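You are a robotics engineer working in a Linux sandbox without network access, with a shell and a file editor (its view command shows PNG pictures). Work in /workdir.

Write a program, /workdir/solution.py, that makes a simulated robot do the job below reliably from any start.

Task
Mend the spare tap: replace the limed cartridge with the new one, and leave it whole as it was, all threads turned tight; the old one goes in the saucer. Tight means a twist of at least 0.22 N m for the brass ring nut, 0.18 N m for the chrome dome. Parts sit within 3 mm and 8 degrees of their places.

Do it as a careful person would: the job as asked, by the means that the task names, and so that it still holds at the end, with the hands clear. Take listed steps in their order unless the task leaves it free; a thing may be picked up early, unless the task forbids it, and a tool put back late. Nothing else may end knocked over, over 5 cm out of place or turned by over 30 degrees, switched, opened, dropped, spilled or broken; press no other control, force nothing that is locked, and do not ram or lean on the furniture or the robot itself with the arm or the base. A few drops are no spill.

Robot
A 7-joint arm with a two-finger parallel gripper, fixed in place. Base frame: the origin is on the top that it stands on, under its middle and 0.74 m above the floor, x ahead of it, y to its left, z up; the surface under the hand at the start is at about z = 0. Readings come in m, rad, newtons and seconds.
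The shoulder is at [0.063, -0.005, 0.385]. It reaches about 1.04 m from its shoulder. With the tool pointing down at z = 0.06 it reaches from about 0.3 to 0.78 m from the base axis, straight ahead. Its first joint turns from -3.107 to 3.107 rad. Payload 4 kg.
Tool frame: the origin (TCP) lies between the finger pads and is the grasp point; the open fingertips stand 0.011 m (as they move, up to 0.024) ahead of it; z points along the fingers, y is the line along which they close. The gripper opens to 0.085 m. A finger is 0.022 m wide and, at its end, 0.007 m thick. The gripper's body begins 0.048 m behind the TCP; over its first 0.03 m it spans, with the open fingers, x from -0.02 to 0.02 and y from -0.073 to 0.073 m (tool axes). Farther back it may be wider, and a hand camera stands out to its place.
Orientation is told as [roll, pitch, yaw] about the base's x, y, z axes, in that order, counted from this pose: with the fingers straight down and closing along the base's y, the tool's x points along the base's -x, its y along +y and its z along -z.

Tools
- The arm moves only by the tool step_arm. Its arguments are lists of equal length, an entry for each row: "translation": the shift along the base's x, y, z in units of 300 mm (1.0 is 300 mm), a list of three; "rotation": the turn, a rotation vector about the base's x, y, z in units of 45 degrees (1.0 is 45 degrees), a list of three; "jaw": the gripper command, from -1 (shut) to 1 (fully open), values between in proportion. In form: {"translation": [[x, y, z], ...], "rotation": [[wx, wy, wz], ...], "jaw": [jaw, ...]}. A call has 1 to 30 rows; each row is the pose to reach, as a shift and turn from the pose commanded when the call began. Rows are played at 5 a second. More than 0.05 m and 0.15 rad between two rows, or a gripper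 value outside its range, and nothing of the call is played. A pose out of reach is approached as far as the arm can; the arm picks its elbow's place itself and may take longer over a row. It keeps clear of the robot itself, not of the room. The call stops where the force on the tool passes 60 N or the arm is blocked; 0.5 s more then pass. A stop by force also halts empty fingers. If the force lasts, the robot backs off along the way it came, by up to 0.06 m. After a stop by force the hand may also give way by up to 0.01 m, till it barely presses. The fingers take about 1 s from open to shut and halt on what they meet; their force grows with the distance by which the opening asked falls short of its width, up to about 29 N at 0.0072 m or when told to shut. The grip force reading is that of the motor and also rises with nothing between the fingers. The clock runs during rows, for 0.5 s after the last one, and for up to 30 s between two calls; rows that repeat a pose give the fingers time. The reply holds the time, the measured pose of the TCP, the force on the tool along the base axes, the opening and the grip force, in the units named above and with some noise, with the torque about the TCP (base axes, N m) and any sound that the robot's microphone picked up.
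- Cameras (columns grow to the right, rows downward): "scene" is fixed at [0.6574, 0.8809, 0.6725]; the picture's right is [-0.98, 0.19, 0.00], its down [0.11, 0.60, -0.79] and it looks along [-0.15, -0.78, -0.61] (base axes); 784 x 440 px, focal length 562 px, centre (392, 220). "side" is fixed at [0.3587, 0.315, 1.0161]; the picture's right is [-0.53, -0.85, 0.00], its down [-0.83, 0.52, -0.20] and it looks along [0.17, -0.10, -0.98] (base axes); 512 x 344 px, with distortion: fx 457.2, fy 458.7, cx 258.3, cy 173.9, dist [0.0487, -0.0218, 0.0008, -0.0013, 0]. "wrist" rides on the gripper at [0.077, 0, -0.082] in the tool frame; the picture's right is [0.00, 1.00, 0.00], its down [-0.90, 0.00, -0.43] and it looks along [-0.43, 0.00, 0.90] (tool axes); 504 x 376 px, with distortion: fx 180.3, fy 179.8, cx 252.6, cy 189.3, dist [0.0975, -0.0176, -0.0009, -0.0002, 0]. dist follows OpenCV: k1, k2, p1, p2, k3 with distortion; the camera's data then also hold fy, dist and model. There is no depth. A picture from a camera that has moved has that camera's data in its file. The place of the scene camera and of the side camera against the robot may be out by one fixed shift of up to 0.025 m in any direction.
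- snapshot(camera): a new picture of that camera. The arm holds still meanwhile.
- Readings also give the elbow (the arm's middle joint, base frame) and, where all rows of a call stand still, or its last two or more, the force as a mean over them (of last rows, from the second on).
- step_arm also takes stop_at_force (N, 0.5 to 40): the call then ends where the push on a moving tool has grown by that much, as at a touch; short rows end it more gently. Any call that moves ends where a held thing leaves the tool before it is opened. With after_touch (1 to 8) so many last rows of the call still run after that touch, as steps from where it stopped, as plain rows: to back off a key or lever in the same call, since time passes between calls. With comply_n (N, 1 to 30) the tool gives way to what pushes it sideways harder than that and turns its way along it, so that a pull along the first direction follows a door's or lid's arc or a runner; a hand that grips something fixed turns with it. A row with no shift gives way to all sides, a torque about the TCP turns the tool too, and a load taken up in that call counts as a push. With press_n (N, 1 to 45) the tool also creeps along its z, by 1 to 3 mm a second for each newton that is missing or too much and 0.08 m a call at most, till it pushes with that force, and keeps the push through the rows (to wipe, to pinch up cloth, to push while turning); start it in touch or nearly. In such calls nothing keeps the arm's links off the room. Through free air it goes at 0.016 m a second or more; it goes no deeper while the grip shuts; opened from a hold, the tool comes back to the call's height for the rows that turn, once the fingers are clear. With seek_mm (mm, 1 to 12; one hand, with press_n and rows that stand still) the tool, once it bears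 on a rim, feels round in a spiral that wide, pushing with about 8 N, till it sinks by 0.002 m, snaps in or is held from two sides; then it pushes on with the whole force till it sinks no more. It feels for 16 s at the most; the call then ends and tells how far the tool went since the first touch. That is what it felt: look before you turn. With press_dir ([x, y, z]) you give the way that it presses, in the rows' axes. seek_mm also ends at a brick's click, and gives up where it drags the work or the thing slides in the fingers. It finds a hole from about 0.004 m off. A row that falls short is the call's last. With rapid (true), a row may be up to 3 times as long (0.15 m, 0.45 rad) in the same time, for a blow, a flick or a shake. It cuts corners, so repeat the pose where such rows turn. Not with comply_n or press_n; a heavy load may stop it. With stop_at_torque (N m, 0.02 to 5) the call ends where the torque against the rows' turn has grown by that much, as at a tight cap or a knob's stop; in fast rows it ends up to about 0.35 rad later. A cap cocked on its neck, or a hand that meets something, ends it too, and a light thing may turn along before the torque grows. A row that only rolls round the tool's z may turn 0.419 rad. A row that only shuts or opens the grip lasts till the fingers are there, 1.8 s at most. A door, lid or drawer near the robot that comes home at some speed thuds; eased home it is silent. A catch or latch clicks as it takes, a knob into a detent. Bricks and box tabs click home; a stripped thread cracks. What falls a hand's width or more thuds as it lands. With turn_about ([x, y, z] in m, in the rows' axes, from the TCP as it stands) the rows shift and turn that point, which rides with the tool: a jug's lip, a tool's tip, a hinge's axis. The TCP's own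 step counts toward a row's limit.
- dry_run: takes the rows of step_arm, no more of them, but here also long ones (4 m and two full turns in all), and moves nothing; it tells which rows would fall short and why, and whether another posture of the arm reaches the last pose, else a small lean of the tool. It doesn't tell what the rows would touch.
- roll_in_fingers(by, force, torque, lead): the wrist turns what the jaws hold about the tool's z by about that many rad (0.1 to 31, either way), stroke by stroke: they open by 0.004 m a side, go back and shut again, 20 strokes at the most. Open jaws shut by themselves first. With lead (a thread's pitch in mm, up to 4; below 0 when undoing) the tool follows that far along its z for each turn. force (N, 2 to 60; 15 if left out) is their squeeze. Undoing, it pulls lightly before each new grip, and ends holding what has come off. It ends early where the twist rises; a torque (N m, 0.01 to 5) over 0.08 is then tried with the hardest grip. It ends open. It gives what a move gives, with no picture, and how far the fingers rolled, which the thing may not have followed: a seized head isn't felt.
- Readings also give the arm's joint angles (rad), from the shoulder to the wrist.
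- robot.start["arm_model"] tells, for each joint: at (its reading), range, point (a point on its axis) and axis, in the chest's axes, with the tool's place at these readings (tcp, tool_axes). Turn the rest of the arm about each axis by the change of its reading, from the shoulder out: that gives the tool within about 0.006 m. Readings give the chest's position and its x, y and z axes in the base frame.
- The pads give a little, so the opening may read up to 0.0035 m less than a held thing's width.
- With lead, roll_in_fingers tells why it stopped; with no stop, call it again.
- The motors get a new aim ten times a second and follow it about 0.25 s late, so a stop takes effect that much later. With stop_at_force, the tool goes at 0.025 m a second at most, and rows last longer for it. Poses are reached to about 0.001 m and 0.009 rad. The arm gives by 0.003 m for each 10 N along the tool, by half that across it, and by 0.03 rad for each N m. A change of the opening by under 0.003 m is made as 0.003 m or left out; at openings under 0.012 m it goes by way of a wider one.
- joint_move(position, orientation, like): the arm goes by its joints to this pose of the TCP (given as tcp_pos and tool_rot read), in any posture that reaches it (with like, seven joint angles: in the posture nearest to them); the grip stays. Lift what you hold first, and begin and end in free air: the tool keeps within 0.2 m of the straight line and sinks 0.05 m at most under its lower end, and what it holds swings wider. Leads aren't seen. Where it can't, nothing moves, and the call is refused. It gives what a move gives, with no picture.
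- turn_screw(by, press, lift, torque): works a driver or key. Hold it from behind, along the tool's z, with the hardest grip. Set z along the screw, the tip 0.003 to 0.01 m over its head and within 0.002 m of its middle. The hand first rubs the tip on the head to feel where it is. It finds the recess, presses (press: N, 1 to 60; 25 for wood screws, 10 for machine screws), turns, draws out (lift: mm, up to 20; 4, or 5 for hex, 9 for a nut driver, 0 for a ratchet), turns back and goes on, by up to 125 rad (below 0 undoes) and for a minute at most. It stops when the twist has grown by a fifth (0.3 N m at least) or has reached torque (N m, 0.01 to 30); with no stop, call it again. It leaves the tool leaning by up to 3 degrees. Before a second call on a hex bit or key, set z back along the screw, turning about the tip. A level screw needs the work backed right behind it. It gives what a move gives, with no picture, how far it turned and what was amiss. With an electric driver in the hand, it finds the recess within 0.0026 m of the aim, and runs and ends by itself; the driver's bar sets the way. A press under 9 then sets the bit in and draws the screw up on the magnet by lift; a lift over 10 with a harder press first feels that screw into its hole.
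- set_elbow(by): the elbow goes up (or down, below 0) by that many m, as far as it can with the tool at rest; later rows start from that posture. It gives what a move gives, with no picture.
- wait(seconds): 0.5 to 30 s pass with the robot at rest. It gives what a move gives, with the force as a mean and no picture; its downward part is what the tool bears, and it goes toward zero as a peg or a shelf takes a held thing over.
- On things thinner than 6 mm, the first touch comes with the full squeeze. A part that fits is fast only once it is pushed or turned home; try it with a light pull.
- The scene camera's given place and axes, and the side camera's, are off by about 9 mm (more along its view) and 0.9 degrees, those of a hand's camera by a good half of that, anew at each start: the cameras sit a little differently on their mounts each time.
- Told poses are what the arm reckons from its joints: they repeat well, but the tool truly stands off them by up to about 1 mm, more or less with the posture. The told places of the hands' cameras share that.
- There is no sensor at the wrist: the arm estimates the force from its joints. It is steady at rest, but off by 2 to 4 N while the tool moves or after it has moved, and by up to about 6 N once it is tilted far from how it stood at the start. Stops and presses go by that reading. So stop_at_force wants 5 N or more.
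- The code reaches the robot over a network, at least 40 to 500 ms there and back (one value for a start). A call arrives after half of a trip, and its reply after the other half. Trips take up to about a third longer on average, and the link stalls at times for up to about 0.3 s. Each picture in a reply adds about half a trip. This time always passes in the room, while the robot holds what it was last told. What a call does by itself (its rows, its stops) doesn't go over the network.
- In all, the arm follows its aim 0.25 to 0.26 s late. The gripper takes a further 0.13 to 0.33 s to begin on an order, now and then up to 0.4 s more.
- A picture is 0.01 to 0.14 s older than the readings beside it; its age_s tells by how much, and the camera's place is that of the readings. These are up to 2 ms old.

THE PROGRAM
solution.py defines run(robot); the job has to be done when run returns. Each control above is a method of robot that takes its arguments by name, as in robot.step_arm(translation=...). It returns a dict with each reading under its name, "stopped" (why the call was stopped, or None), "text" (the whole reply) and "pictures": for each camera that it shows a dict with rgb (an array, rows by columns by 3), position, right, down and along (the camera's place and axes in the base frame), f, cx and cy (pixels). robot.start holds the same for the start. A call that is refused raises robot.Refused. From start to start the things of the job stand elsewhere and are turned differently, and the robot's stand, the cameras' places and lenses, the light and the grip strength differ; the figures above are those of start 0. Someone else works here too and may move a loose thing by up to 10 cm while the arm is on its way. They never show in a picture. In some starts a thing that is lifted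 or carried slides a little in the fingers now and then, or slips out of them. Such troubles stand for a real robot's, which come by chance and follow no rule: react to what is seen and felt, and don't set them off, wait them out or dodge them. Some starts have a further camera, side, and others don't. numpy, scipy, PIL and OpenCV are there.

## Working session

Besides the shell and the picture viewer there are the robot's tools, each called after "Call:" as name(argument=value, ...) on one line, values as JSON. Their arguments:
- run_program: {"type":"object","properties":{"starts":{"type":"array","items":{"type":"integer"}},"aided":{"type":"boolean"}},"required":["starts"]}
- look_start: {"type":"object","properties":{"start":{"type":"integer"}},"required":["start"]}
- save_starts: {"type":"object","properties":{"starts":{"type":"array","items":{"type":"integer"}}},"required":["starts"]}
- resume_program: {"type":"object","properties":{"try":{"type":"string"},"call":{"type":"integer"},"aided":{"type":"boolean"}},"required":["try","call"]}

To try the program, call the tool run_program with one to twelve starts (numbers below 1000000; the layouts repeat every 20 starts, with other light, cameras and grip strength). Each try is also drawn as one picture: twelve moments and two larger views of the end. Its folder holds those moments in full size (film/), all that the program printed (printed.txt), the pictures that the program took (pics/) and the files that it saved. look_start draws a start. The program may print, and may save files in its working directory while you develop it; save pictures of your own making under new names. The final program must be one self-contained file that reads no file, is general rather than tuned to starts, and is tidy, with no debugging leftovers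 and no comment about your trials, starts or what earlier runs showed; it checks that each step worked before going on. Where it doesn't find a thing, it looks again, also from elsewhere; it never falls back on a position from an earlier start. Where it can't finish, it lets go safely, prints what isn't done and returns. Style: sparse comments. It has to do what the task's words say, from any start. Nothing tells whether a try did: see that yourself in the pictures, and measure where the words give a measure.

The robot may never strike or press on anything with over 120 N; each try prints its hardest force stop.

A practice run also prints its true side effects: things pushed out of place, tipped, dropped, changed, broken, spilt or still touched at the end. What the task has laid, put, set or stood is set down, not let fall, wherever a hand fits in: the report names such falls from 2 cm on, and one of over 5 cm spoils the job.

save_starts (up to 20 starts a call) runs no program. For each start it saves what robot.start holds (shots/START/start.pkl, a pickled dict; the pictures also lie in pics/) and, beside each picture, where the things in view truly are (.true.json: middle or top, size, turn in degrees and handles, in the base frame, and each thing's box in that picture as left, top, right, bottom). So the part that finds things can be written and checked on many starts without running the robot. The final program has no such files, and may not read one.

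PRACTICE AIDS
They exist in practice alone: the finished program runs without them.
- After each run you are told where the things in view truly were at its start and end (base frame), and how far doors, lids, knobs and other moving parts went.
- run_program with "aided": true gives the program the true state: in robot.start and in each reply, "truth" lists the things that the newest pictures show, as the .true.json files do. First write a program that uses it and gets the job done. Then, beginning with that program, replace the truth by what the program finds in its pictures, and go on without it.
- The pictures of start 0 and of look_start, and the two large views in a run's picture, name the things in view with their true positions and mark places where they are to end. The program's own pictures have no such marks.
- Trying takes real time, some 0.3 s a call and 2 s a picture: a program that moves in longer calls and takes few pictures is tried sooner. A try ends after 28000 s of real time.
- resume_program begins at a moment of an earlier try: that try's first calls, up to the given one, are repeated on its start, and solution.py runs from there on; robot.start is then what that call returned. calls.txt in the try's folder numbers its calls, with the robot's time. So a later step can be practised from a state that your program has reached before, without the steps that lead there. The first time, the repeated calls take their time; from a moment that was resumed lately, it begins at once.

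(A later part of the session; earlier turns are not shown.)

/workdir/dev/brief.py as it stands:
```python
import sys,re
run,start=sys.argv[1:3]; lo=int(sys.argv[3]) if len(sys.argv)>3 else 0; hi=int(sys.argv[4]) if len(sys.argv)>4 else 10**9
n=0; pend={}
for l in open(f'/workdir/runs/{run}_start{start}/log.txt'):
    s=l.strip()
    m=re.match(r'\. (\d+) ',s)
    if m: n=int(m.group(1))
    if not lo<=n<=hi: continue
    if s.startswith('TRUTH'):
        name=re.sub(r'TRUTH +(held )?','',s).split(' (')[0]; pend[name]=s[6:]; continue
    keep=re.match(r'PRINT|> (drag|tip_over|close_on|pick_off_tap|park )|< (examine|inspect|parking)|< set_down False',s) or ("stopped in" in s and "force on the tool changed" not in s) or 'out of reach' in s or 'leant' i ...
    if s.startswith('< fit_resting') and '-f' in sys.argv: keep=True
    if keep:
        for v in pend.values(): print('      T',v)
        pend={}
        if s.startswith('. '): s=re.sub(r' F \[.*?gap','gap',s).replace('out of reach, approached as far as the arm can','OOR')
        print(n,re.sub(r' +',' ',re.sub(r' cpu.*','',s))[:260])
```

Call:
run_program(starts=[60,61,62,63,64,65,66,67,68,69,70,71], aided=true)

```text
start 60: the program ran to its end; ended at 1071 s after 438 calls; force stops 0; side effects: none; picture: runs/031_start60/film.png
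truly, at the start (base frame, m): spare tap body middle [0.511, 0.238, 0.067], turned -106.0 degrees; new cartridge middle [0.401, 0.024, 0.033], turned -150.0 degrees; chrome dome middle [0.498, 0.193, 0.137], turned -106.0 degrees; chrome lever middle [0.508, 0.228, 0.173], turned -106.0 degrees; scrap top [0.772, 0.331, 0.005], turned -108.0 degrees; spare tap leaflet middle [0.585, -0.141, 0.133], turned -146.0 degrees
truly, at the end (base frame, m): spare tap body middle [0.511, 0.238, 0.067], turned -106.0 degrees; new cartridge middle [0.498, 0.193, 0.139], turned -106.0 degrees; chrome dome middle [0.498, 0.193, 0.137], turned -112.0 degrees; chrome lever middle [0.509, 0.228, 0.173], turned -106.0 degrees; limed cartridge middle [0.771, 0.331, 0.038], turned -65.0 degrees; scrap top [0.772, 0.331, 0.005], turned -108.0 degrees; saucer middle [0.772, 0.331, 0.011], turned -108.0 degrees
Done.
t 1071.2 calls 438 pics 58

start 61: the program ran to its end; ended at 1024 s after 451 calls; force stops 0; side effects: none; picture: runs/031_start61/film.png
truly, at the start (base frame, m): spare tap body middle [0.468, -0.118, 0.067], turned 149.0 degrees; new cartridge middle [0.21, -0.195, 0.033], turned 170.0 degrees; chrome dome middle [0.428, -0.094, 0.137], turned 149.0 degrees; chrome lever middle [0.459, -0.113, 0.173], turned 149.0 degrees; scrap top [0.738, -0.199, 0.005], turned 170.0 degrees
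truly, at the end (base frame, m): spare tap body middle [0.467, -0.118, 0.067], turned 149.0 degrees; chrome dome middle [0.427, -0.094, 0.137], turned 47.0 degrees; chrome lever middle [0.458, -0.113, 0.173], turned 149.0 degrees; limed cartridge middle [0.736, -0.2, 0.038], turned 163.0 degrees; scrap top [0.738, -0.199, 0.005], turned 170.0 degrees; saucer middle [0.738, -0.199, 0.011], turned 170.0 degrees
Done.
t 1024.0 calls 451 pics 57

start 62: the program ran to its end; ended at 1111 s after 451 calls; force stops 0; side effects: none; picture: runs/031_start62/film.png
truly, at the start (base frame, m): spare tap body middle [0.61, 0.098, 0.067], turned -137.0 degrees; new cartridge middle [0.432, 0.038, 0.033], turned -129.0 degrees; chrome dome middle [0.576, 0.066, 0.137], turned -137.0 degrees; chrome lever middle [0.602, 0.091, 0.173], turned -137.0 degrees; scrap top [0.809, 0.334, 0.005], turned -114.0 degrees; spare tap leaflet middle [0.634, -0.165, 0.133], turned -134.0 degrees
truly, at the end (base frame, m): spare tap body middle [0.61, 0.098, 0.067], turned -137.0 degrees; new cartridge middle [0.575, 0.066, 0.139], turned -137.0 degrees; chrome dome middle [0.576, 0.066, 0.137], turned -112.0 degrees; chrome lever middle [0.603, 0.091, 0.173], turned -138.0 degrees; limed cartridge middle [0.809, 0.334, 0.038], turned -156.0 degrees; scrap top [0.809, 0.334, 0.005], turned -114.0 degrees; saucer middle [0.809, 0.334, 0.011], turned -114.0 degrees
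Done.
t 1111.3 calls 451 pics 66

start 63: the program ran to its end; ended at 830 s after 392 calls; force stops 0; side effects: none; picture: runs/031_start63/film.png
truly, at the start (base frame, m): spare tap body middle [0.554, 0.108, 0.067], turned -104.0 degrees; new cartridge middle [0.358, -0.034, 0.033], turned -140.0 degrees; chrome dome middle [0.543, 0.063, 0.137], turned -104.0 degrees; chrome lever middle [0.551, 0.098, 0.173], turned -104.0 degrees; scrap top [0.737, 0.27, 0.005], turned -133.0 degrees; spare tap leaflet middle [0.561, -0.225, 0.133], turned -136.0 degrees
truly, at the end (base frame, m): spare tap body middle [0.554, 0.108, 0.067], turned -104.0 degrees; new cartridge middle [0.542, 0.061, 0.139], turned -104.0 degrees; chrome dome middle [0.543, 0.063, 0.137], turned -58.0 degrees; chrome lever middle [0.549, 0.099, 0.173], turned -100.0 degrees; limed cartridge middle [0.737, 0.269, 0.038], turned -68.0 degrees; scrap top [0.737, 0.27, 0.005], turned -133.0 degrees; saucer middle [0.737, 0.27, 0.011], turned -133.0 degrees
Done.
t 830.1 calls 392 pics 51

start 64: the program ran to its end; ended at 1171 s after 452 calls; force stops 0; side effects: none; picture: runs/031_start64/film.png
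truly, at the start (base frame, m): spare tap body middle [0.526, 0.313, 0.067], turned -101.0 degrees; new cartridge middle [0.356, 0.178, 0.033], turned -155.0 degrees; chrome dome middle [0.517, 0.267, 0.137], turned -101.0 degrees; chrome lever middle [0.524, 0.303, 0.173], turned -101.0 degrees; scrap top [0.719, 0.452, 0.005], turned -137.0 degrees; spare tap leaflet middle [0.635, 0.051, 0.133], turned -132.0 degrees
truly, at the end (base frame, m): spare tap body middle [0.526, 0.313, 0.067], turned -101.0 degrees; new cartridge middle [0.517, 0.266, 0.139], turned -101.0 degrees; chrome dome middle [0.517, 0.267, 0.137], turned -73.0 degrees; chrome lever middle [0.524, 0.303, 0.173], turned -101.0 degrees; limed cartridge middle [0.719, 0.452, 0.038], turned -55.0 degrees; scrap top [0.719, 0.452, 0.005], turned -137.0 degrees; saucer middle [0.719, 0.452, 0.011], turned -137.0 degrees; spare tap leaflet middle [0.635, 0.051, 0.133], turned -132.0 degrees
find the things: the move was stopped (out of reach)
Done.
t 1170.3 calls 452 pics 65

start 65: the program ran to its end; ended at 1072 s after 466 calls; force stops 0; side effects: none; picture: runs/031_start65/film.png
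truly, at the start (base frame, m): spare tap body middle [0.05, 0.497, 0.067], turned -113.0 degrees; new cartridge middle [0.131, 0.251, 0.033], turned -73.0 degrees; chrome dome middle [0.032, 0.454, 0.137], turned -113.0 degrees; chrome lever middle [0.046, 0.488, 0.173], turned -113.0 degrees; scrap top [0.139, 0.793, 0.005], turned -55.0 degrees; spare tap leaflet middle [0.334, 0.27, 0.133], turned -93.0 degrees
truly, at the end (base frame, m): spare tap body middle [0.05, 0.498, 0.067], turned -113.0 degrees; new cartridge middle [0.031, 0.454, 0.139], turned -113.0 degrees; chrome dome middle [0.032, 0.455, 0.137], turned -102.0 degrees; chrome lever middle [0.046, 0.488, 0.173], turned -113.0 degrees; limed cartridge middle [0.138, 0.791, 0.038], turned -95.0 degrees; scrap top [0.139, 0.793, 0.005], turned -55.0 degrees; saucer middle [0.139, 0.793, 0.011], turned -55.0 degrees
Done.
t 1072.4 calls 464 pics 57

start 66: the program ran to its end; ended at 967 s after 428 calls; force stops 0; side effects: none; picture: runs/031_start66/film.png
truly, at the start (base frame, m): spare tap body middle [0.539, 0.192, 0.067], turned -124.0 degrees; new cartridge middle [0.365, 0.114, 0.033], turned -148.0 degrees; chrome dome middle [0.513, 0.153, 0.137], turned -124.0 degrees; chrome lever middle [0.533, 0.183, 0.173], turned -124.0 degrees; scrap top [0.693, 0.41, 0.005], turned -141.0 degrees; spare tap leaflet middle [0.618, -0.041, 0.133], turned -134.0 degrees
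truly, at the end (base frame, m): spare tap body middle [0.539, 0.192, 0.067], turned -124.0 degrees; new cartridge middle [0.512, 0.152, 0.139], turned -124.0 degrees; chrome dome middle [0.513, 0.153, 0.137], turned -99.0 degrees; chrome lever middle [0.532, 0.184, 0.173], turned -122.0 degrees; limed cartridge middle [0.693, 0.409, 0.038], turned -147.0 degrees; scrap top [0.693, 0.41, 0.005], turned -141.0 degrees; saucer middle [0.693, 0.41, 0.011], turned -141.0 degrees
fit the lever: the lever does not snap on
Done.
t 967.0 calls 428 pics 55

start 67: the program ran to its end; ended at 961 s after 404 calls; force stops 0; side effects: none; picture: runs/031_start67/film.png
truly, at the start (base frame, m): spare tap body middle [0.494, 0.279, 0.067], turned -122.0 degrees; new cartridge middle [0.389, 0.064, 0.033], turned -137.0 degrees; chrome dome middle [0.47, 0.239, 0.137], turned -122.0 degrees; chrome lever middle [0.489, 0.27, 0.173], turned -122.0 degrees; scrap top [0.774, 0.367, 0.005], turned -159.0 degrees
truly, at the end (base frame, m): spare tap body middle [0.494, 0.278, 0.067], turned -121.0 degrees; new cartridge middle [0.469, 0.237, 0.139], turned -121.0 degrees; chrome dome middle [0.47, 0.238, 0.137], turned -91.0 degrees; chrome lever middle [0.489, 0.269, 0.173], turned -121.0 degrees; limed cartridge middle [0.774, 0.366, 0.038], turned -153.0 degrees; scrap top [0.774, 0.367, 0.005], turned -159.0 degrees; saucer middle [0.774, 0.367, 0.011], turned -159.0 degrees; spare tap leaflet middle [0.569, -0.067, 0.133], turned -129.0 degrees
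Done.
t 960.6 calls 404 pics 51

start 68: the program ran to its end; ended at 848 s after 400 calls; force stops 0; side effects: none; picture: runs/031_start68/film.png
truly, at the start (base frame, m): spare tap body middle [0.536, 0.298, 0.067], turned -171.0 degrees; new cartridge middle [0.432, 0.084, 0.033], turned -134.0 degrees; chrome dome middle [0.49, 0.291, 0.137], turned -171.0 degrees; chrome lever middle [0.526, 0.296, 0.173], turned -171.0 degrees; scrap top [0.818, 0.402, 0.005], turned -160.0 degrees
truly, at the end (base frame, m): spare tap body middle [0.536, 0.298, 0.067], turned -171.0 degrees; new cartridge middle [0.489, 0.291, 0.139], turned -171.0 degrees; chrome dome middle [0.49, 0.291, 0.137], turned -94.0 degrees; chrome lever middle [0.526, 0.297, 0.173], turned -171.0 degrees; limed cartridge middle [0.816, 0.401, 0.038], turned -152.0 degrees; scrap top [0.818, 0.402, 0.005], turned -160.0 degrees; saucer middle [0.818, 0.402, 0.011], turned -160.0 degrees; spare tap leaflet middle [0.713, 0.024, 0.133], turned -126.0 degrees
Done.
t 848.1 calls 400 pics 52

start 69: the program ran to its end; ended at 899 s after 391 calls; force stops 0; side effects: none; picture: runs/031_start69/film.png
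truly, at the start (base frame, m): spare tap body middle [0.524, 0.342, 0.067], turned -157.0 degrees; new cartridge middle [0.393, 0.127, 0.033], turned -119.0 degrees; chrome dome middle [0.481, 0.324, 0.137], turned -157.0 degrees; chrome lever middle [0.515, 0.338, 0.173], turned -157.0 degrees; scrap top [0.748, 0.484, 0.005], turned -130.0 degrees
truly, at the end (base frame, m): spare tap body middle [0.524, 0.342, 0.067], turned -157.0 degrees; new cartridge middle [0.48, 0.323, 0.139], turned -156.0 degrees; chrome dome middle [0.481, 0.324, 0.137], turned -82.0 degrees; chrome lever middle [0.514, 0.339, 0.173], turned -155.0 degrees; limed cartridge middle [0.748, 0.483, 0.038], turned -145.0 degrees; scrap top [0.748, 0.484, 0.005], turned -130.0 degrees; saucer middle [0.748, 0.484, 0.011], turned -130.0 degrees
Done.
t 898.7 calls 391 pics 51

start 70: the program ran to its end; ended at 907 s after 434 calls; force stops 0; side effects: none; picture: runs/031_start70/film.png
truly, at the start (base frame, m): spare tap body middle [0.588, 0.194, 0.067], turned -139.0 degrees; new cartridge middle [0.432, 0.098, 0.033], turned -145.0 degrees; chrome dome middle [0.553, 0.164, 0.137], turned -139.0 degrees; chrome lever middle [0.58, 0.187, 0.173], turned -139.0 degrees; scrap top [0.815, 0.447, 0.005], turned -146.0 degrees; spare tap leaflet middle [0.724, -0.001, 0.133], turned -139.0 degrees
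truly, at the end (base frame, m): spare tap body middle [0.588, 0.194, 0.067], turned -139.0 degrees; new cartridge middle [0.551, 0.163, 0.139], turned -139.0 degrees; chrome dome middle [0.552, 0.164, 0.137], turned -44.0 degrees; chrome lever middle [0.58, 0.187, 0.173], turned -140.0 degrees; limed cartridge middle [0.815, 0.447, 0.038], turned -149.0 degrees; scrap top [0.815, 0.447, 0.005], turned -146.0 degrees; saucer middle [0.815, 0.447, 0.011], turned -146.0 degrees; spare tap leaflet middle [0.724, -0.001, 0.133], turned -139.0 degrees
Done.
t 907.0 calls 434 pics 51

start 71: the program ran to its end; ended at 882 s after 395 calls; force stops 0; side effects: none; picture: runs/031_start71/film.png
truly, at the start (base frame, m): spare tap body middle [0.519, 0.234, 0.067], turned -123.0 degrees; new cartridge middle [0.357, 0.097, 0.033], turned -123.0 degrees; chrome dome middle [0.493, 0.194, 0.137], turned -123.0 degrees; chrome lever middle [0.513, 0.225, 0.173], turned -123.0 degrees; scrap top [0.721, 0.37, 0.005], turned -153.0 degrees; spare tap leaflet middle [0.597, -0.045, 0.133], turned -129.0 degrees
truly, at the end (base frame, m): spare tap body middle [0.518, 0.233, 0.067], turned -123.0 degrees; new cartridge middle [0.492, 0.193, 0.139], turned -123.0 degrees; chrome dome middle [0.493, 0.194, 0.137], turned -97.0 degrees; chrome lever middle [0.513, 0.224, 0.173], turned -124.0 degrees; limed cartridge middle [0.72, 0.37, 0.038], turned -151.0 degrees; scrap top [0.721, 0.37, 0.005], turned -153.0 degrees; saucer middle [0.721, 0.37, 0.011], turned -153.0 degrees; spare tap leaflet middle [0.597, -0.045, 0.133], turned -129.0 degrees
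Done.
t 881.6 calls 395 pics 51
```

```bash
cd /workdir; python3 dev/events.py 031 | cut -c1-200; python3 dev/brief.py 031 64 0 60; grep -n -B3 -A22 "> press_home" runs/031_start66/log.txt | cut -c1-250
```

```text
031_start60
    take_off lever/inspect#79 MOVED chrome lever [0.684 0.142 0.016]>[0.629 0.112 0.016] t0
    take_off nut/lift#263 SLIDE dr-2 dz-3 tilt0 (z 0.159>0.169)
    discard old/bring#293 SLIDE dr1 dz-3 tilt1 (z 0.250>0.235)
    put_on lever/lift#413 SLIDE dr0 dz-2 tilt4 (z 0.033>0.236)
    put_on lever/bring#420 SLIDE dr-2 dz2 tilt0 (z 0.184>0.183)
031_start61
    survey/bring#69 SLIDE dr1 dz-2 tilt26 (z 0.235>0.331)
    survey/bring#73 SLIDE dr-0 dz1 tilt1 (z 0.330>0.235)
031_start62
    take_off dome/inspect#155 MOVED chrome lever [0.489 0.192 0.016]>[0.554 0.211 0.016] t0
    take_off nut/fit_board#157 MOVED chrome lever [0.554 0.211 0.016]>[0.559 0.212 0.016] t0
    take_off nut/fit_board#157 MOVED chrome lever [0.559 0.212 0.016]>[0.575 0.217 0.016] t0
031_start63
    put_on new/bring#277 SLIDE dr-0 dz-4 tilt0 (z 0.218>0.183)
    put_on lever/bring#369 SLIDE dr0 dz-3 tilt4 (z 0.236>0.235)
    put_on lever/bring#375 SLIDE dr-1 dz1 tilt0 (z 0.184>0.184)
031_start64
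    !find the things: the move was stopped (out of reach)
    take_off dome/inspect#155 MOVED chrome lever [0.361 0.344 0.016]>[0.304 0.333 0.016] t0
    take_off nut/fit_board#157 MOVED chrome lever [0.304 0.333 0.016]>[0.269 0.326 0.016] t0
031_start65
    survey/bring#75 SLIDE dr1 dz-2 tilt26 (z 0.235>0.331)
    survey/bring#79 SLIDE dr-1 dz2 tilt1 (z 0.330>0.235)
    put_on nut/bring#357 SLIDE dr0 dz-5 tilt0 (z 0.235>0.187)
    put_on lever/lift#438 SLIDE dr0 dz-3 tilt3 (z 0.033>0.235)
    put_on lever/bring#447 SLIDE dr-1 dz1 tilt0 (z 0.184>0.184)
031_start66
    put_on new/bring#280 SLIDE dr0 dz-4 tilt0 (z 0.220>0.184)
    put_on lever/bring#385 SLIDE dr-2 dz5 tilt0 (z 0.176>0.187)
    !fit the lever: the lever does not snap on
    let_go/bring#391 MOVED chrome lever [0.533 0.182 0.184]>[0.532 0.183 0.174] t0
031_start67
031_start68
031_start69
031_start70
    discard old/find_saucer#260 SLIDE dr15 dz7 tilt46 (z 0.251>0.331)
    discard old/find_saucer#263 SLIDE dr-15 dz-7 tilt0 (z 0.330>0.250)
    discard old/bring#267 SLIDE dr16 dz6 tilt46 (z 0.250>0.330)
    discard old/bring#270 SLIDE dr-15 dz-7 tilt0 (z 0.330>0.235)
031_start71
      T  spare tap body ([0.526, 0.313, 0.067], -101.0, 0)
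      T  new cartridge ([0.356, 0.178, 0.033], -155.0, 0)
      T  chrome dome ([0.517, 0.267, 0.137], -101.0, 0)
      T  chrome lever ([0.524, 0.303, 0.173], -101.0, 0)
      T  scrap ([0.719, 0.452, 0.005], -137.0, None)
      T  spare tap leaflet ([0.635, 0.051, 0.133], -132.0, 0)
1 . 1 step_arm t 3.5 [0.5286, 0.2918, 0.4294]gap 0.0853 q7 -3.068 el 0.17 OOR: row 10 (row 10: joint 6, 7 at its end (1 is at the shoulder); short by 0.016 m and 0.0 rad)
1 PRINT find the things: the move was stopped (out of reach)
      T  saucer ([0.719, 0.452, 0.011], -137.0, 0)
55 < inspect True
736-    pic 48
737-    fit (1.0167 P(0.5130 0.1539 0.1590 y56.0 t0))
738-   < see_foot 0.1590 cpu 0.1
739:  > press_home ( lever)
740-   > grip_afresh ( 0.1830)
741-    . 381 step_arm  t 885.2 [0.5131, 0.1541, 0.1818] F [-1.1, -1.1, -0.3] Tz -0.11 gap 0.06 q7 0.407 el -0.06 
742-    . 382 step_arm  t 886.4 [0.513, 0.1541, 0.1829] F [-1.8, -0.3, -0.1] Tz -0.15 gap 0.06 q7 0.407 el -0.06 
743-    . 383 step_arm  t 888.6 [0.5129, 0.1541, 0.1829] F [-1.8, -0.3, 0.0] Tz -0.15 gap 0.042 q7 0.407 el -0.06 
744-   . 384 step_arm {'stop_at_force': 35} t 890.2 [0.514, 0.1552, 0.1765] F [-5.6, -2.1, 18.7] Tz -0.14 gap 0.042 q7 0.4 el -0.06 
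745-   TRUTH held chrome lever ([0.533, 0.182, 0.184], -126.0, 0)
746-   . 385 step_arm  t 893.6 [0.5131, 0.1547, 0.1866] F [-1.0, -0.8, -0.8] Tz -0.14 gap 0.042 q7 0.408 el -0.06 
747-   TRUTH held chrome lever ([0.534, 0.182, 0.174], -126.0, 0)
748-   . 386 step_arm {'stop_at_force': 35} t 895.3 [0.514, 0.1552, 0.1767] F [-5.0, -1.7, 17.7] Tz -0.11 gap 0.042 q7 0.4 el -0.06 
749-   TRUTH held chrome lever ([0.533, 0.182, 0.184], -126.0, 0)
750-   . 387 step_arm  t 898.5 [0.513, 0.1547, 0.1864] F [-0.5, 0.5, -1.1] Tz -0.27 gap 0.042 q7 0.408 el -0.06 
751-   TRUTH held chrome lever ([0.534, 0.182, 0.174], -126.0, 0)
752-   . 388 step_arm {'stop_at_force': 35} t 900.3 [0.5139, 0.155, 0.1766] F [-3.3, -1.2, 16.3] Tz -0.23 gap 0.042 q7 0.401 el -0.06 
753-   TRUTH held chrome lever ([0.533, 0.182, 0.184], -126.0, 0)
754-   . 389 step_arm  t 903.5 [0.5128, 0.1548, 0.1866] F [-0.6, 0.9, -3.0] Tz -0.16 gap 0.042 q7 0.408 el -0.06 
755- PRINT fit the lever: the lever does not snap on
756-  pic 49
757- > let_go ()
758-  TRUTH  chrome lever ([0.532, 0.183, 0.174], -122.0, 0)
759-  . 391 step_arm  t 906.0 [0.5127, 0.1543, 0.1865] F [-3.2, -0.9, 1.0] Tz -0.21 gap 0.0579 q7 0.41 el -0.06 
760-  . 392 step_arm  t 907.3 [0.5128, 0.154, 0.1906] F [-2.0, 0.5, -1.1] Tz -0.26 gap 0.0579 q7 0.412 el -0.06 
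761-  . 393 step_arm  t 908.7 [0.5132, 0.1542, 0.2352] F [-0.6, -0.9, 0.0] Tz -0.14 gap 0.0579 q7 0.438 el -0.06 
--
800-    pic 52
801-    fit (0.6853 P(0.5132 0.1535 0.1592 y56.2 t0))
802-   < see_foot 0.1592 cpu 0.1
803:  > press_home ( lever)
804-   > grip_afresh ( 0.1830)
805-    . 411 step_arm  t 943.1 [0.5131, 0.1533, 0.1814] F [0.2, -2.7, 0.6] Tz -0.11 gap 0.06 q7 0.593 el -0.02 
806-    . 412 step_arm  t 944.3 [0.5132, 0.1534, 0.1826] F [0.0, -1.3, -1.7] Tz -0.09 gap 0.06 q7 0.593 el -0.02 
807-    . 413 step_arm  t 946.2 [0.513, 0.1532, 0.1834] F [-0.2, -1.6, 2.2] Tz -0.09 gap 0.042 q7 0.595 el -0.02 
808-   . 414 step_arm {'stop_at_force': 35} t 947.9 [0.5137, 0.1546, 0.1761] F [-6.5, -0.1, 17.9] Tz -0.16 gap 0.042 q7 0.592 el -0.02 heard: snap
809-   . 415 step_arm  t 949.0 [0.5137, 0.1546, 0.1761] F [2.9, 2.3, -3.0] Tz -0.14 gap 0.042 q7 0.592 el -0.02 
810-  > release ()
811-   . 416 step_arm  t 951.4 [0.5137, 0.1546, 0.1761] F [-1.4, -0.3, 1.7] Tz -0.13 gap 0.0669 q7 0.592 el -0.02 
812-   . 417 step_arm  t 952.8 [0.5131, 0.153, 0.1841] F [-1.5, -0.4, 0.8] Tz -0.08 gap 0.0669 q7 0.595 el -0.02 
813-   . 418 step_arm  t 954.8 [0.513, 0.1531, 0.2243] F [-1.2, -0.5, -0.9] Tz -0.15 gap 0.0669 q7 0.599 el -0.02 
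814-  > lever_sits_right ()
815-   > find_tap ()
816-    > fit_board ( P(0.5243 0.1696 0.0000 y56.2 t0) 0.0100)
817-     . 419 step_arm  t 955.9 [0.5134, 0.1529, 0.2397] F [-1.2, 1.1, 0.6] Tz -0.1 gap 0.0669 q7 0.602 el -0.02 
818-     . 420 step_arm  t 957.9 [0.4584, 0.1457, 0.2403] F [0.2, -0.3, 1.8] Tz -0.16 gap 0.0669 q7 0.03 el 0.00 
819-     pic 53
820-     fit (0.8992 P(0.5243 0.1699 0.0000 y56.2 t0))
821-    < fit_board (P(0.5243 0.1699 0.0000 y56.2 t0) [0.163  0.3843 0.3734 0.3118]) cpu 0.1
822-   < find_tap P(0.5128 0.1535 0.0000 y56.2 t0) cpu 0.1
823-   . 422 step_arm  t 959.6 [0.4471, 0.1308, 0.2398] F [-0.8, 0.0, -1.2] Tz -0.1 gap 0.0669 q7 0.042 el 0.00 
824-   . 423 step_arm {'stop_at_force': 8.0} t 960.9 [0.4461, 0.1311, 0.2349] F [-1.5, -1.6, 2.4] Tz -0.14 gap 0.0669 q7 0.04 el 0.00 
825-   pic 54
```

Call:
run_program(starts=[72,73,74,75,76,77,78,79], aided=true)

```text
start 72: the program ran to its end; ended at 1803 s after 669 calls; force stops 0; side effects: tp worn was dropped, not set down; picture: runs/032_start72/film.png
truly, at the start (base frame, m): spare tap body middle [0.622, 0.269, 0.067], turned 158.0 degrees; new cartridge middle [0.455, 0.068, 0.033], turned -134.0 degrees; chrome dome middle [0.579, 0.287, 0.137], turned 158.0 degrees; chrome lever middle [0.612, 0.273, 0.173], turned 158.0 degrees; scrap top [0.776, 0.401, 0.005], turned -140.0 degrees; spare tap leaflet middle [0.752, -0.035, 0.133], turned -133.0 degrees
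truly, at the end (base frame, m): spare tap body middle [0.622, 0.269, 0.067], turned 157.0 degrees; new cartridge middle [0.578, 0.288, 0.139], turned 158.0 degrees; brass ring nut middle [0.579, 0.287, 0.133], turned 93.0 degrees; chrome dome middle [0.579, 0.287, 0.137], turned 174.0 degrees; chrome lever middle [0.691, 0.487, 0.016], turned -54.0 degrees; limed cartridge middle [0.77, 0.429, 0.024], turned 107.0 degrees; scrap top [0.779, 0.4, 0.005], turned -141.0 degrees; saucer middle [0.779, 0.4, 0.011], turned -141.0 degrees
put the old cartridge in the saucer: the move was stopped (left the tool)
fit the lever: the move was stopped (left the tool)
fit the lever: the move was stopped (left the tool)
fit the lever: the move was stopped (left the tool)
fit the lever: the move was stopped (left the tool)
fit the lever: the move was stopped (out of reach)
fit the lever: the move was stopped (out of reach)
fit the lever: the move was stopped (out of reach)
fit the lever: the move was stopped (out of reach)
Not done: fit the lever; see that the old cartridge is still in the saucer
t 1802.5 calls 669 pics 114

start 73: the program ran to its end; ended at 1340 s after 494 calls; force stops 0; side effects: none; picture: runs/032_start73/film.png
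truly, at the start (base frame, m): spare tap body middle [0.583, 0.227, 0.067], turned -126.0 degrees; new cartridge middle [0.41, 0.093, 0.033], turned -128.0 degrees; chrome dome middle [0.556, 0.189, 0.137], turned -126.0 degrees; chrome lever middle [0.577, 0.219, 0.173], turned -126.0 degrees; scrap top [0.776, 0.39, 0.005], turned -129.0 degrees; spare tap leaflet middle [0.736, 0.06, 0.133], turned -132.0 degrees
truly, at the end (base frame, m): spare tap body middle [0.583, 0.227, 0.067], turned -126.0 degrees; new cartridge middle [0.555, 0.188, 0.139], turned -126.0 degrees; chrome dome middle [0.556, 0.189, 0.137], turned -104.0 degrees; chrome lever middle [0.576, 0.219, 0.173], turned -124.0 degrees; limed cartridge middle [0.774, 0.388, 0.038], turned -151.0 degrees; scrap top [0.776, 0.39, 0.005], turned -129.0 degrees; spare tap leaflet middle [0.736, 0.06, 0.133], turned -132.0 degrees; saucer middle [0.776, 0.39, 0.011], turned -129.0 degrees
fit the nut: the move was stopped (left the tool)
Done.
t 1339.7 calls 494 pics 74

start 74: the program ran to its end; ended at 922 s after 405 calls; force stops 0; side effects: none; picture: runs/032_start74/film.png
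truly, at the start (base frame, m): spare tap body middle [0.566, 0.317, 0.067], turned -151.0 degrees; new cartridge middle [0.406, 0.143, 0.033], turned -154.0 degrees; chrome dome middle [0.525, 0.294, 0.137], turned -151.0 degrees; chrome lever middle [0.557, 0.311, 0.173], turned -151.0 degrees; scrap top [0.737, 0.523, 0.005], turned -160.0 degrees; spare tap leaflet middle [0.658, 0.031, 0.133], turned -141.0 degrees
truly, at the end (base frame, m): spare tap body middle [0.566, 0.317, 0.067], turned -151.0 degrees; new cartridge middle [0.525, 0.293, 0.139], turned -151.0 degrees; chrome dome middle [0.525, 0.294, 0.137], turned -93.0 degrees; chrome lever middle [0.557, 0.311, 0.173], turned -152.0 degrees; limed cartridge middle [0.737, 0.522, 0.038], turned -142.0 degrees; scrap top [0.737, 0.523, 0.005], turned -160.0 degrees; saucer middle [0.737, 0.523, 0.011], turned -160.0 degrees
Done.
t 922.3 calls 405 pics 55

start 75: the program ran to its end; ended at 850 s after 402 calls; force stops 0; side effects: none; picture: runs/032_start75/film.png
truly, at the start (base frame, m): spare tap body middle [0.467, 0.127, 0.067], turned -124.0 degrees; new cartridge middle [0.354, -0.041, 0.033], turned -131.0 degrees; chrome dome middle [0.44, 0.088, 0.137], turned -124.0 degrees; chrome lever middle [0.461, 0.119, 0.173], turned -124.0 degrees; scrap top [0.64, 0.268, 0.005], turned -146.0 degrees; spare tap leaflet middle [0.521, -0.198, 0.133], turned -137.0 degrees
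truly, at the end (base frame, m): spare tap body middle [0.467, 0.127, 0.067], turned -124.0 degrees; new cartridge middle [0.439, 0.088, 0.139], turned -124.0 degrees; chrome dome middle [0.44, 0.089, 0.137], turned -60.0 degrees; chrome lever middle [0.461, 0.119, 0.173], turned -124.0 degrees; limed cartridge middle [0.638, 0.267, 0.038], turned -155.0 degrees; scrap top [0.64, 0.268, 0.005], turned -146.0 degrees; saucer middle [0.64, 0.268, 0.011], turned -146.0 degrees
Done.
t 850.1 calls 402 pics 53

start 76: the program ran to its end; ended at 858 s after 391 calls; force stops 0; side effects: none; picture: runs/032_start76/film.png
truly, at the start (base frame, m): spare tap body middle [0.552, 0.129, 0.067], turned -91.0 degrees; new cartridge middle [0.409, -0.007, 0.033], turned -119.0 degrees; chrome dome middle [0.552, 0.082, 0.137], turned -91.0 degrees; chrome lever middle [0.552, 0.119, 0.173], turned -91.0 degrees; scrap top [0.743, 0.342, 0.005], turned -134.0 degrees
truly, at the end (base frame, m): spare tap body middle [0.552, 0.129, 0.067], turned -91.0 degrees; new cartridge middle [0.551, 0.081, 0.139], turned -91.0 degrees; chrome dome middle [0.551, 0.082, 0.137], turned 46.0 degrees; chrome lever middle [0.552, 0.119, 0.173], turned -91.0 degrees; limed cartridge middle [0.743, 0.341, 0.038], turned -63.0 degrees; scrap top [0.743, 0.342, 0.005], turned -134.0 degrees; saucer middle [0.743, 0.342, 0.011], turned -134.0 degrees
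Done.
t 857.7 calls 391 pics 51

start 77: the program ran to its end; ended at 932 s after 458 calls; force stops 0; side effects: none; picture: runs/032_start77/film.png
truly, at the start (base frame, m): spare tap body middle [0.494, 0.314, 0.067], turned -113.0 degrees; new cartridge middle [0.376, 0.177, 0.033], turned -142.0 degrees; chrome dome middle [0.476, 0.271, 0.137], turned -113.0 degrees; chrome lever middle [0.49, 0.305, 0.173], turned -113.0 degrees; scrap top [0.686, 0.472, 0.005], turned -131.0 degrees; spare tap leaflet middle [0.687, 0.093, 0.133], turned -136.0 degrees
truly, at the end (base frame, m): spare tap body middle [0.494, 0.314, 0.067], turned -113.0 degrees; new cartridge middle [0.475, 0.27, 0.139], turned -113.0 degrees; chrome dome middle [0.476, 0.271, 0.137], turned -96.0 degrees; chrome lever middle [0.491, 0.304, 0.173], turned -114.0 degrees; limed cartridge middle [0.684, 0.472, 0.038], turned -143.0 degrees; scrap top [0.686, 0.472, 0.005], turned -131.0 degrees; saucer middle [0.686, 0.472, 0.011], turned -131.0 degrees; spare tap leaflet middle [0.687, 0.093, 0.133], turned -136.0 degrees
find the things: the move was stopped (out of reach)
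find the things: the move was stopped (out of reach)
find the things: the move was stopped (out of reach)
Done.
t 931.8 calls 456 pics 67

start 78: the program ran to its end; ended at 1138 s after 336 calls; force stops 0; side effects: none; picture: runs/032_start78/film.png
truly, at the start (base frame, m): spare tap body middle [0.479, 0.161, 0.067], turned -143.0 degrees; new cartridge middle [0.376, -0.02, 0.033], turned -127.0 degrees; chrome dome middle [0.441, 0.134, 0.137], turned -143.0 degrees; chrome lever middle [0.471, 0.155, 0.173], turned -143.0 degrees; scrap top [0.722, 0.337, 0.005], turned -161.0 degrees
truly, at the end (base frame, m): spare tap body middle [0.479, 0.161, 0.067], turned -143.0 degrees; new cartridge middle [0.376, -0.02, 0.033], turned -127.0 degrees; brass ring nut middle [0.441, 0.134, 0.134], turned -144.0 degrees; chrome dome middle [0.467, 0.352, 0.019], turned 36.0 degrees; chrome lever middle [0.388, 0.299, 0.016], turned -137.0 degrees; limed cartridge middle [0.44, 0.133, 0.139], turned -143.0 degrees; scrap top [0.722, 0.337, 0.005], turned -161.0 degrees
take off the dome: the move was stopped (left the tool)
take off the dome: the move was stopped (out of reach)
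take off the dome: the move was stopped (out of reach)
take off the dome: the move was stopped (out of reach)
take off the dome: the move was stopped (out of reach)
take off the dome: the move was stopped (out of reach)
take off the dome: the move was stopped (out of reach)
take off the dome: the move was stopped (out of reach)
Not done: take off the dome; take off the nut; put the old cartridge in the saucer; fit the new cartridge; fit the nut; fit the dome; fit the lever; see that the old cartridge is still in the saucer
t 1137.7 calls 336 pics 67

start 79: the program ran to its end; ended at 911 s after 397 calls; force stops 0; side effects: none; picture: runs/032_start79/film.png
truly, at the start (base frame, m): spare tap body middle [0.388, 0.257, 0.067], turned 21.0 degrees; new cartridge middle [0.645, 0.297, 0.033], turned 7.0 degrees; chrome dome middle [0.431, 0.274, 0.137], turned 21.0 degrees; chrome lever middle [0.397, 0.261, 0.173], turned 21.0 degrees; scrap top [0.105, 0.341, 0.005], turned 27.0 degrees; saucer middle [0.105, 0.341, 0.011], turned 27.0 degrees; spare tap leaflet middle [0.47, 0.53, 0.133], turned 0.0 degrees
truly, at the end (base frame, m): spare tap body middle [0.388, 0.257, 0.067], turned 21.0 degrees; new cartridge middle [0.432, 0.274, 0.139], turned 21.0 degrees; chrome dome middle [0.432, 0.274, 0.137], turned 115.0 degrees; chrome lever middle [0.398, 0.261, 0.173], turned 21.0 degrees; limed cartridge middle [0.106, 0.342, 0.038], turned 83.0 degrees; scrap top [0.105, 0.341, 0.005], turned 27.0 degrees; saucer middle [0.105, 0.341, 0.011], turned 27.0 degrees
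Done.
t 910.5 calls 397 pics 54
```

```bash
cd /workdir; python3 dev/brief.py 032 78 100 250 | cut -c1-280; echo; python3 dev/brief.py 032 77 0 60 | cut -c1-280
```

```text
      T held chrome dome ([0.442, 0.146, 0.153], 39.0, 31)
135 . 135 step_arm t 258.8 [0.4406, 0.1332, 0.235]gap 0.0428 q7 2.124 el -0.12 stopped in row 3: the held thing left the tool; the commanded pose is now the measured one
135 PRINT take off the dome: the move was stopped (left the tool)
160 < examine lever
194 < examine lever
194 > pick_off_tap ( dome)
197 > close_on ( dome G(0.4409 0.1333 0.1480 h0.64 l0.00 o0.085 b0.00) 0.0380)
      T held chrome dome ([0.446, 0.138, 0.241], 37.0, 20)
208 > park ()
208 < parking ([0.5309 0.3433 0. ] 0.6330)
      T  chrome dome ([0.467, 0.352, 0.019], 36.0, 0)
229 . 229 step_arm t 646.8 [0.5911, 0.3802, 0.4187]gap 0.078 q7 -1.948 el -0.01 OOR: row 9 (row 9: joint 4, 6 at its end (1 is at the shoulder); short by 0.011 m and 0.017 rad)
229 PRINT take off the dome: the move was stopped (out of reach)
246 . 246 step_arm t 728.6 [0.5913, 0.3808, 0.4148]gap 0.078 q7 -1.899 el -0.00 OOR: row 9 (row 9: joint 4, 6 at its end (1 is at the shoulder); short by 0.015 m and 0.0 rad)
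246 PRINT take off the dome: the move was stopped (out of reach)

      T  spare tap body ([0.494, 0.314, 0.067], -113.0, 0)
      T  new cartridge ([0.376, 0.177, 0.033], -142.0, 0)
      T  chrome dome ([0.476, 0.271, 0.137], -113.0, 0)
      T  chrome lever ([0.49, 0.305, 0.173], -113.0, 0)
      T  scrap ([0.686, 0.472, 0.005], -131.0, None)
      T  spare tap leaflet ([0.687, 0.093, 0.133], -136.0, 0)
2 . 2 step_arm t 4.3 [0.52, 0.2978, 0.4286]gap 0.0853 q7 -3.06 el 0.17 OOR: row 10 (row 10: joint 6, 7 at its end (1 is at the shoulder); short by 0.021 m and 0.0 rad)
2 PRINT find the things: the move was stopped (out of reach)
7 . 7 step_arm t 9.4 [0.5198, 0.2964, 0.432]gap 0.0853 q7 -3.06 el 0.17 OOR: row 1 (row 1: joint 6, 7 at its end (1 is at the shoulder); short by 0.021 m and 0.0 rad)
7 PRINT find the things: the move was stopped (out of reach)
12 . 12 step_arm t 15.8 [0.5194, 0.2956, 0.4334]gap 0.0853 q7 -3.054 el 0.17 OOR: row 1 (row 1: joint 6, 7 at its end (1 is at the shoulder); short by 0.023 m and 0.0 rad)
12 PRINT find the things: the move was stopped (out of reach)
```

```bash
cd /workdir; python3 dev/brief.py 032 72 250 620 | cut -c1-250
```

```text
259 < inspect True
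259 > close_on ( new cartridge G(0.4557 0.0688 0.0740 h5.50 l0.00 o0.034 b0.00) 0.0380)
      T held new cartridge ([0.578, 0.288, 0.139], 158.0, 0)
283 < inspect True
283 > close_on ( nut G(0.3903 0.2576 0.0235 h0.64 l0.00 o0.073 b0.00) 0.0380)
      T held brass ring nut ([0.579, 0.287, 0.133], 93.0, 0)
308 . 308 step_arm {'stop_at_torque': 0.5} t 679.7 [0.5786, 0.2873, 0.1481]gap 0.0476 q7 0.529 el -0.05 stopped in row 17: the torque grew by the amount asked; the commanded pose is now the measured one
318 < inspect True
318 > close_on ( dome G(0.5703 0.1174 0.0270 h0.27 l0.00 o0.078 b0.00) 0.0380)
      T held chrome dome ([0.579, 0.287, 0.137], 174.0, 0)
343 . 343 step_arm {'stop_at_torque': 0.5} t 794.7 [0.5786, 0.2869, 0.1463]gap 0.053 q7 0.754 el -0.07 stopped in row 3: the torque grew by the amount asked; the commanded pose is now the measured one
353 < inspect True
353 > close_on ( lever G(0.4280 0.3759 0.0240 h0.80 l0.00 o0.067 b0.00) 0.0380)
      T held chrome lever ([0.446, 0.399, 0.016], -137.0, 0)
361 . 361 step_arm t 827.5 [0.4284, 0.3763, 0.1811]gap 0.0074 q7 -0.141 el -0.04 stopped in row 5: the held thing left the tool; the commanded pose is now the measured one
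361 PRINT fit the lever: the move was stopped (left the tool)
395 < examine old cartridge
406 < examine lever
409 < inspect True
409 > close_on ( lever G(0.4200 0.3739 0.0240 h0.76 l0.00 o0.067 b0.00) 0.0380)
      T held chrome lever ([0.42, 0.479, 0.012], -172.0, 176)
416 . 416 step_arm t 1018.5 [0.4199, 0.3735, 0.1644]gap 0.0222 q7 0.166 el 0.04 stopped in row 4: the held thing left the tool; the commanded pose is now the measured one
416 PRINT fit the lever: the move was stopped (left the tool)
457 < examine lever
457 > close_on ( lever G(0.4006 0.4695 0.0284 h-0.26 l-0.45 o0.062 b0.00) 0.2350)
      T held chrome lever ([0.42, 0.479, 0.219], -172.0, 176)
464 > park ( 1.5708)
464 < parking ([0.5788 0.5274 0. ] 0.7965)
      T held chrome lever ([0.535, 0.461, 0.012], -114.0, 176)
466 . 466 step_arm t 1183.6 [0.4359, 0.4163, 0.3306]gap 0.0187 q7 -0.223 el 0.03 heard: thud // stopped in row 7: the held thing left the tool; the commanded pose is now the measured one
466 PRINT fit the lever: the move was stopped (left the tool)
505 < examine lever
505 > close_on ( lever G(0.5200 0.4273 0.0260 h1.15 l0.00 o0.062 b0.00) 0.2350)
      T held chrome lever ([0.535, 0.461, 0.221], -114.0, 176)
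514 > park ( 0.0000 (G(0.0163 -0.0069 0.0284 h-0.40 l-0.45 o0.062 b0.00)))
514 < parking ([0.3891 0.3379 0. ] 1.2032)
      T held chrome lever ([0.403, 0.372, 0.012], -111.0, 176)
533 < examine lever
533 > close_on ( lever G(0.4021 0.3503 0.0284 h0.81 l-0.45 o0.062 b0.00) 0.2350)
      T held chrome lever ([0.403, 0.373, 0.219], -111.0, 176)
542 > park ( 1.5708)
542 < parking ([0.5791 0.5279 0. ] 0.7967)
      T held chrome lever ([0.668, 0.476, 0.036], -76.0, 43)
544 . 544 step_arm t 1440.2 [0.4545, 0.4003, 0.33]gap 0.0312 q7 0.059 el 0.01 heard: thud // stopped in row 3: the held thing left the tool; the commanded pose is now the measured one
544 PRINT fit the lever: the move was stopped (left the tool)
      T held chrome lever ([0.691, 0.487, 0.016], -54.0, 0)
      T  scrap ([0.778, 0.401, 0.005], -141.0, None)
548 > park ()
548 < parking ([0.3691 0.2979 0. ] 0.7719)
      T  saucer ([0.779, 0.4, 0.011], -141.0, 0)
      T  limed cartridge ([0.77, 0.429, 0.024], 107.0, 88)
585 < examine lever
585 < inspect False
585 > close_on ( lever G(0.6996 0.4654 0.0266 h5.75 l0.80 o0.062 b0.00) 0.2350)
592 . 592 step_arm {'stop_at_force': 6.0} t 1586.2 [0.6979, 0.4636, 0.0615]gap 0.0616 q7 -1.581 el 0.12 OOR: row 6 (row 6: joint 4 at its end (1 is at the shoulder); short by 0.035 m and 0.0 rad)
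592 PRINT fit the lever: the move was stopped (out of reach)
611 < examine lever
611 < inspect False
611 > close_on ( lever G(0.7146 0.4481 0.0282 h1.80 l0.55 o0.062 b0.00) 0.2350)
618 . 618 step_arm t 1659.3 [0.6882, 0.4306, 0.2477]gap 0.0616 q7 1.325 el -0.08 OOR: row 7 (row 7: joint 4 at its end (1 is at the shoulder); short by 0.034 m and 0.07 rad)
618 PRINT fit the lever: the move was stopped (out of reach)
```

```bash
cd /workdir; awk '/\. 208 /,/\. 231 /' runs/032_start78/log.txt | cut -c1-230; head -22 runs/032_start77/log.txt | tail -15 | cut -c1-330; cat runs/032_start77/calls.txt | head -14 | cut -c1-200
```

```text
     . 208 step_arm  t 556.6 [0.4411, 0.1344, 0.2347] F [1.1, -1.0, -1.3] Tz -0.05 gap 0.0528 q7 -0.091 el -0.10 
    > park ()
     > parking ( dome (G(0.0010 -0.0002 0.0267 h0.00 l0.00 o0.078 b0.00) G(0.0010 -0.0002 0.0667 h0.00 l0.00 o0.078 b0.00)) 0.0019)
     < parking ([0.5309 0.3433 0.    ] 0.6330) cpu 0.4
     > set_down ( [0.5309 0.3433 0.    ] 0.6330 0.0000)
      > bring ( [0.5309 0.3433 0.    ] 0.6330 0.0000 0.0700)
       TRUTH held chrome dome ([0.536, 0.349, 0.24], 36.0, 20)
       . 209 step_arm  t 559.1 [0.5309, 0.3445, 0.2339] F [0.4, 0.4, -1.1] Tz 0.03 gap 0.0528 q7 -0.291 el -0.09 
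       > see_foot ()
       < see_foot 0.2072 cpu 0.0
       TRUTH held chrome dome ([0.536, 0.348, 0.102], 36.0, 20)
       . 210 step_arm  t 560.8 [0.5309, 0.3439, 0.0957] F [0.8, 0.1, -0.7] Tz 0.04 gap 0.0528 q7 -0.365 el -0.09 
       . 211 step_arm  t 561.9 [0.5324, 0.3437, 0.096] F [1.0, 0.7, -1.0] Tz 0.01 gap 0.0528 q7 -0.361 el -0.09 
      < bring 0.0267 cpu 0.0
      TRUTH held chrome dome ([0.538, 0.348, 0.027], 36.0, 20)
      . 212 step_arm {'stop_at_force': 6.0} t 566.0 [0.5325, 0.344, 0.0207] F [-0.4, -1.8, 2.5] Tz 0.03 gap 0.0528 q7 -0.38 el -0.09 stopped in row 4: the force on the tool changed by as much as was asked; the commanded pose now l
      . 213 step_arm {'stop_at_force': 6.0} t 567.1 [0.5328, 0.3444, 0.0207] F [0.1, -1.0, 1.4] Tz 0.04 gap 0.0528 q7 -0.38 el -0.09 stopped in row 2: the force on the tool changed by as much as was asked; the commanded pose now l
      > see_foot ()
      < see_foot -0.0060 cpu 0.0
      > release ()
       TRUTH  chrome dome ([0.535, 0.346, 0.019], 36.0, 0)
       . 214 step_arm  t 568.9 [0.5328, 0.3444, 0.0207] F [0.5, -0.3, -0.1] Tz 0.05 gap 0.078 q7 -0.38 el -0.09 
       . 215 step_arm  t 569.9 [0.5324, 0.3441, 0.0234] F [0.6, -0.6, -0.7] Tz 0.04 gap 0.078 q7 -0.38 el -0.09 
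       . 216 step_arm  t 571.8 [0.5329, 0.3445, 0.0636] F [0.3, 0.9, -0.3] Tz -0.05 gap 0.078 q7 -0.361 el -0.09 
     < set_down True cpu 0.0
   > search ( dome)
    > examine ( [0.5319 0.3439 0.    ])
     . 217 step_arm  t 573.7 [0.533, 0.3446, 0.2361] F [0.4, -0.4, -0.4] Tz -0.08 gap 0.078 q7 -0.281 el -0.09 
     . 218 step_arm  t 577.2 [0.4137, 0.3529, 0.2354] F [1.0, -0.4, -0.3] Tz -0.17 gap 0.0776 q7 -1.817 el -0.03 
     . 219 step_arm {'stop_at_force': 8.0} t 583.9 [0.4133, 0.3529, 0.0884] F [0.9, -0.2, 0.4] Tz 0.0 gap 0.0776 q7 -1.854 el -0.03 
     pic 40
     . 221 step_arm  t 585.8 [0.4131, 0.3529, 0.2355] F [0.5, -0.6, -1.3] Tz 0.03 gap 0.078 q7 -1.822 el -0.03 
     . 222 step_arm  t 589.5 [0.4694, 0.3776, 0.2352] F [0.2, -0.6, -0.1] Tz 0.03 gap 0.078 q7 -0.267 el -0.10 
     TRUTH  chrome dome ([0.467, 0.352, 0.019], 36.0, 0)
     . 223 step_arm {'stop_at_force': 8.0} t 596.2 [0.4686, 0.3783, 0.0887] F [0.8, 0.8, 0.3] Tz -0.04 gap 0.0776 q7 -0.356 el -0.10 
     pic 41
     . 225 step_arm  t 598.1 [0.4687, 0.3776, 0.2355] F [1.1, -0.3, 0.3] Tz 0.19 gap 0.0776 q7 -0.272 el -0.10 
     . 226 step_arm  t 602.5 [0.5921, 0.382, 0.2346] F [-0.4, -0.2, -0.1] Tz 0.07 gap 0.0776 q7 -1.944 el -0.02 
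     . 227 step_arm {'stop_at_force': 8.0} t 609.2 [0.5927, 0.382, 0.0887] F [1.2, 0.0, 1.0] Tz 0.18 gap 0.0776 q7 -1.955 el -0.02 
     pic 42
     < fit_resting (0.3815 P(0.4888 0.3778 0.0205 y151.5 t90)) cpu 19.0
     < fit_resting (0.4815 P(0.5355 0.3462 0.0000 y5.9 t0)) cpu 4.9
     < fit_resting (0.2801 P(0.5194 0.3115 0.0170 y163.0 t90)) cpu 5.1
    . 229 step_arm  t 646.8 [0.5911, 0.3802, 0.4187] F [0.8, 0.1, -0.9] Tz -0.05 gap 0.078 q7 -1.948 el -0.01 out of reach, approached as far as the arm can: row 9 (row 9: joint 4, 6 at its end (1 is at the shoulder); short by 0.0
 PRINT take off the dome: the move was stopped (out of reach)
  pic 43
 > let_go ()
  . 231 step_arm  t 648.3 [0.5911, 0.3801, 0.4187] F [0.8, 0.2, -0.9] Tz -0.06 gap 0.078 q7 -1.948 el -0.01 
  > survey ()
   > likely_places ()
   < likely_places ([0.527  0.319  0.0195] [0.683 0.47  0.014] [0.371 0.168 0.025] [ 0.4537 -0.0521  0.4181]) cpu 0.5
   . 1 step_arm  t 1.5 [0.4536, -0.0517, 0.43] F [0.0, 0.4, 0.0] Tz -0.02 gap 0.0853 q7 -2.217 el 0.22 
   . 2 step_arm  t 4.3 [0.52, 0.2978, 0.4286] F [-0.8, -1.9, -0.6] Tz 0.02 gap 0.0853 q7 -3.06 el 0.17 out of reach, approached as far as the arm can: row 10 (row 10: joint 6, 7 at its end (1 is at the shoulder); short by 0.021 m and 0.0 rad)
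 PRINT find the things: the move was stopped (out of reach)
  pic 1
 > let_go ()
  . 4 step_arm  t 5.7 [0.5199, 0.2978, 0.4291] F [-0.9, -1.6, -0.5] Tz 0.0 gap 0.0853 q7 -3.058 el 0.17 
  . 5 step_arm  t 6.8 [0.5199, 0.2973, 0.432] F [-0.3, -0.5, -0.3] Tz 0.0 gap 0.0853 q7 -3.063 el 0.17 
  . 6 step_arm  t 8.0 [0.5199, 0.2963, 0.432] F [0.3, -0.4, -0.3] Tz -0.04 gap 0.0853 q7 -3.06 el 0.17 
 > survey ()
  > survey ()
   > likely_places ()
   < likely_places ([0.527  0.319  0.0195] [0.683 0.47  0.014] [0.371 0.168 0.025] [0.52   0.2978 0.432 ]) cpu 0.5
1 1.5 s step_arm
2 4.3 s step_arm
3 4.4 s snapshot
4 5.7 s step_arm
5 6.8 s step_arm
6 8.0 s step_arm
7 9.4 s step_arm
8 9.4 s snapshot
9 10.7 s step_arm
10 11.9 s step_arm
11 13.6 s step_arm
12 15.8 s step_arm
13 15.9 s snapshot
14 17.1 s step_arm
```

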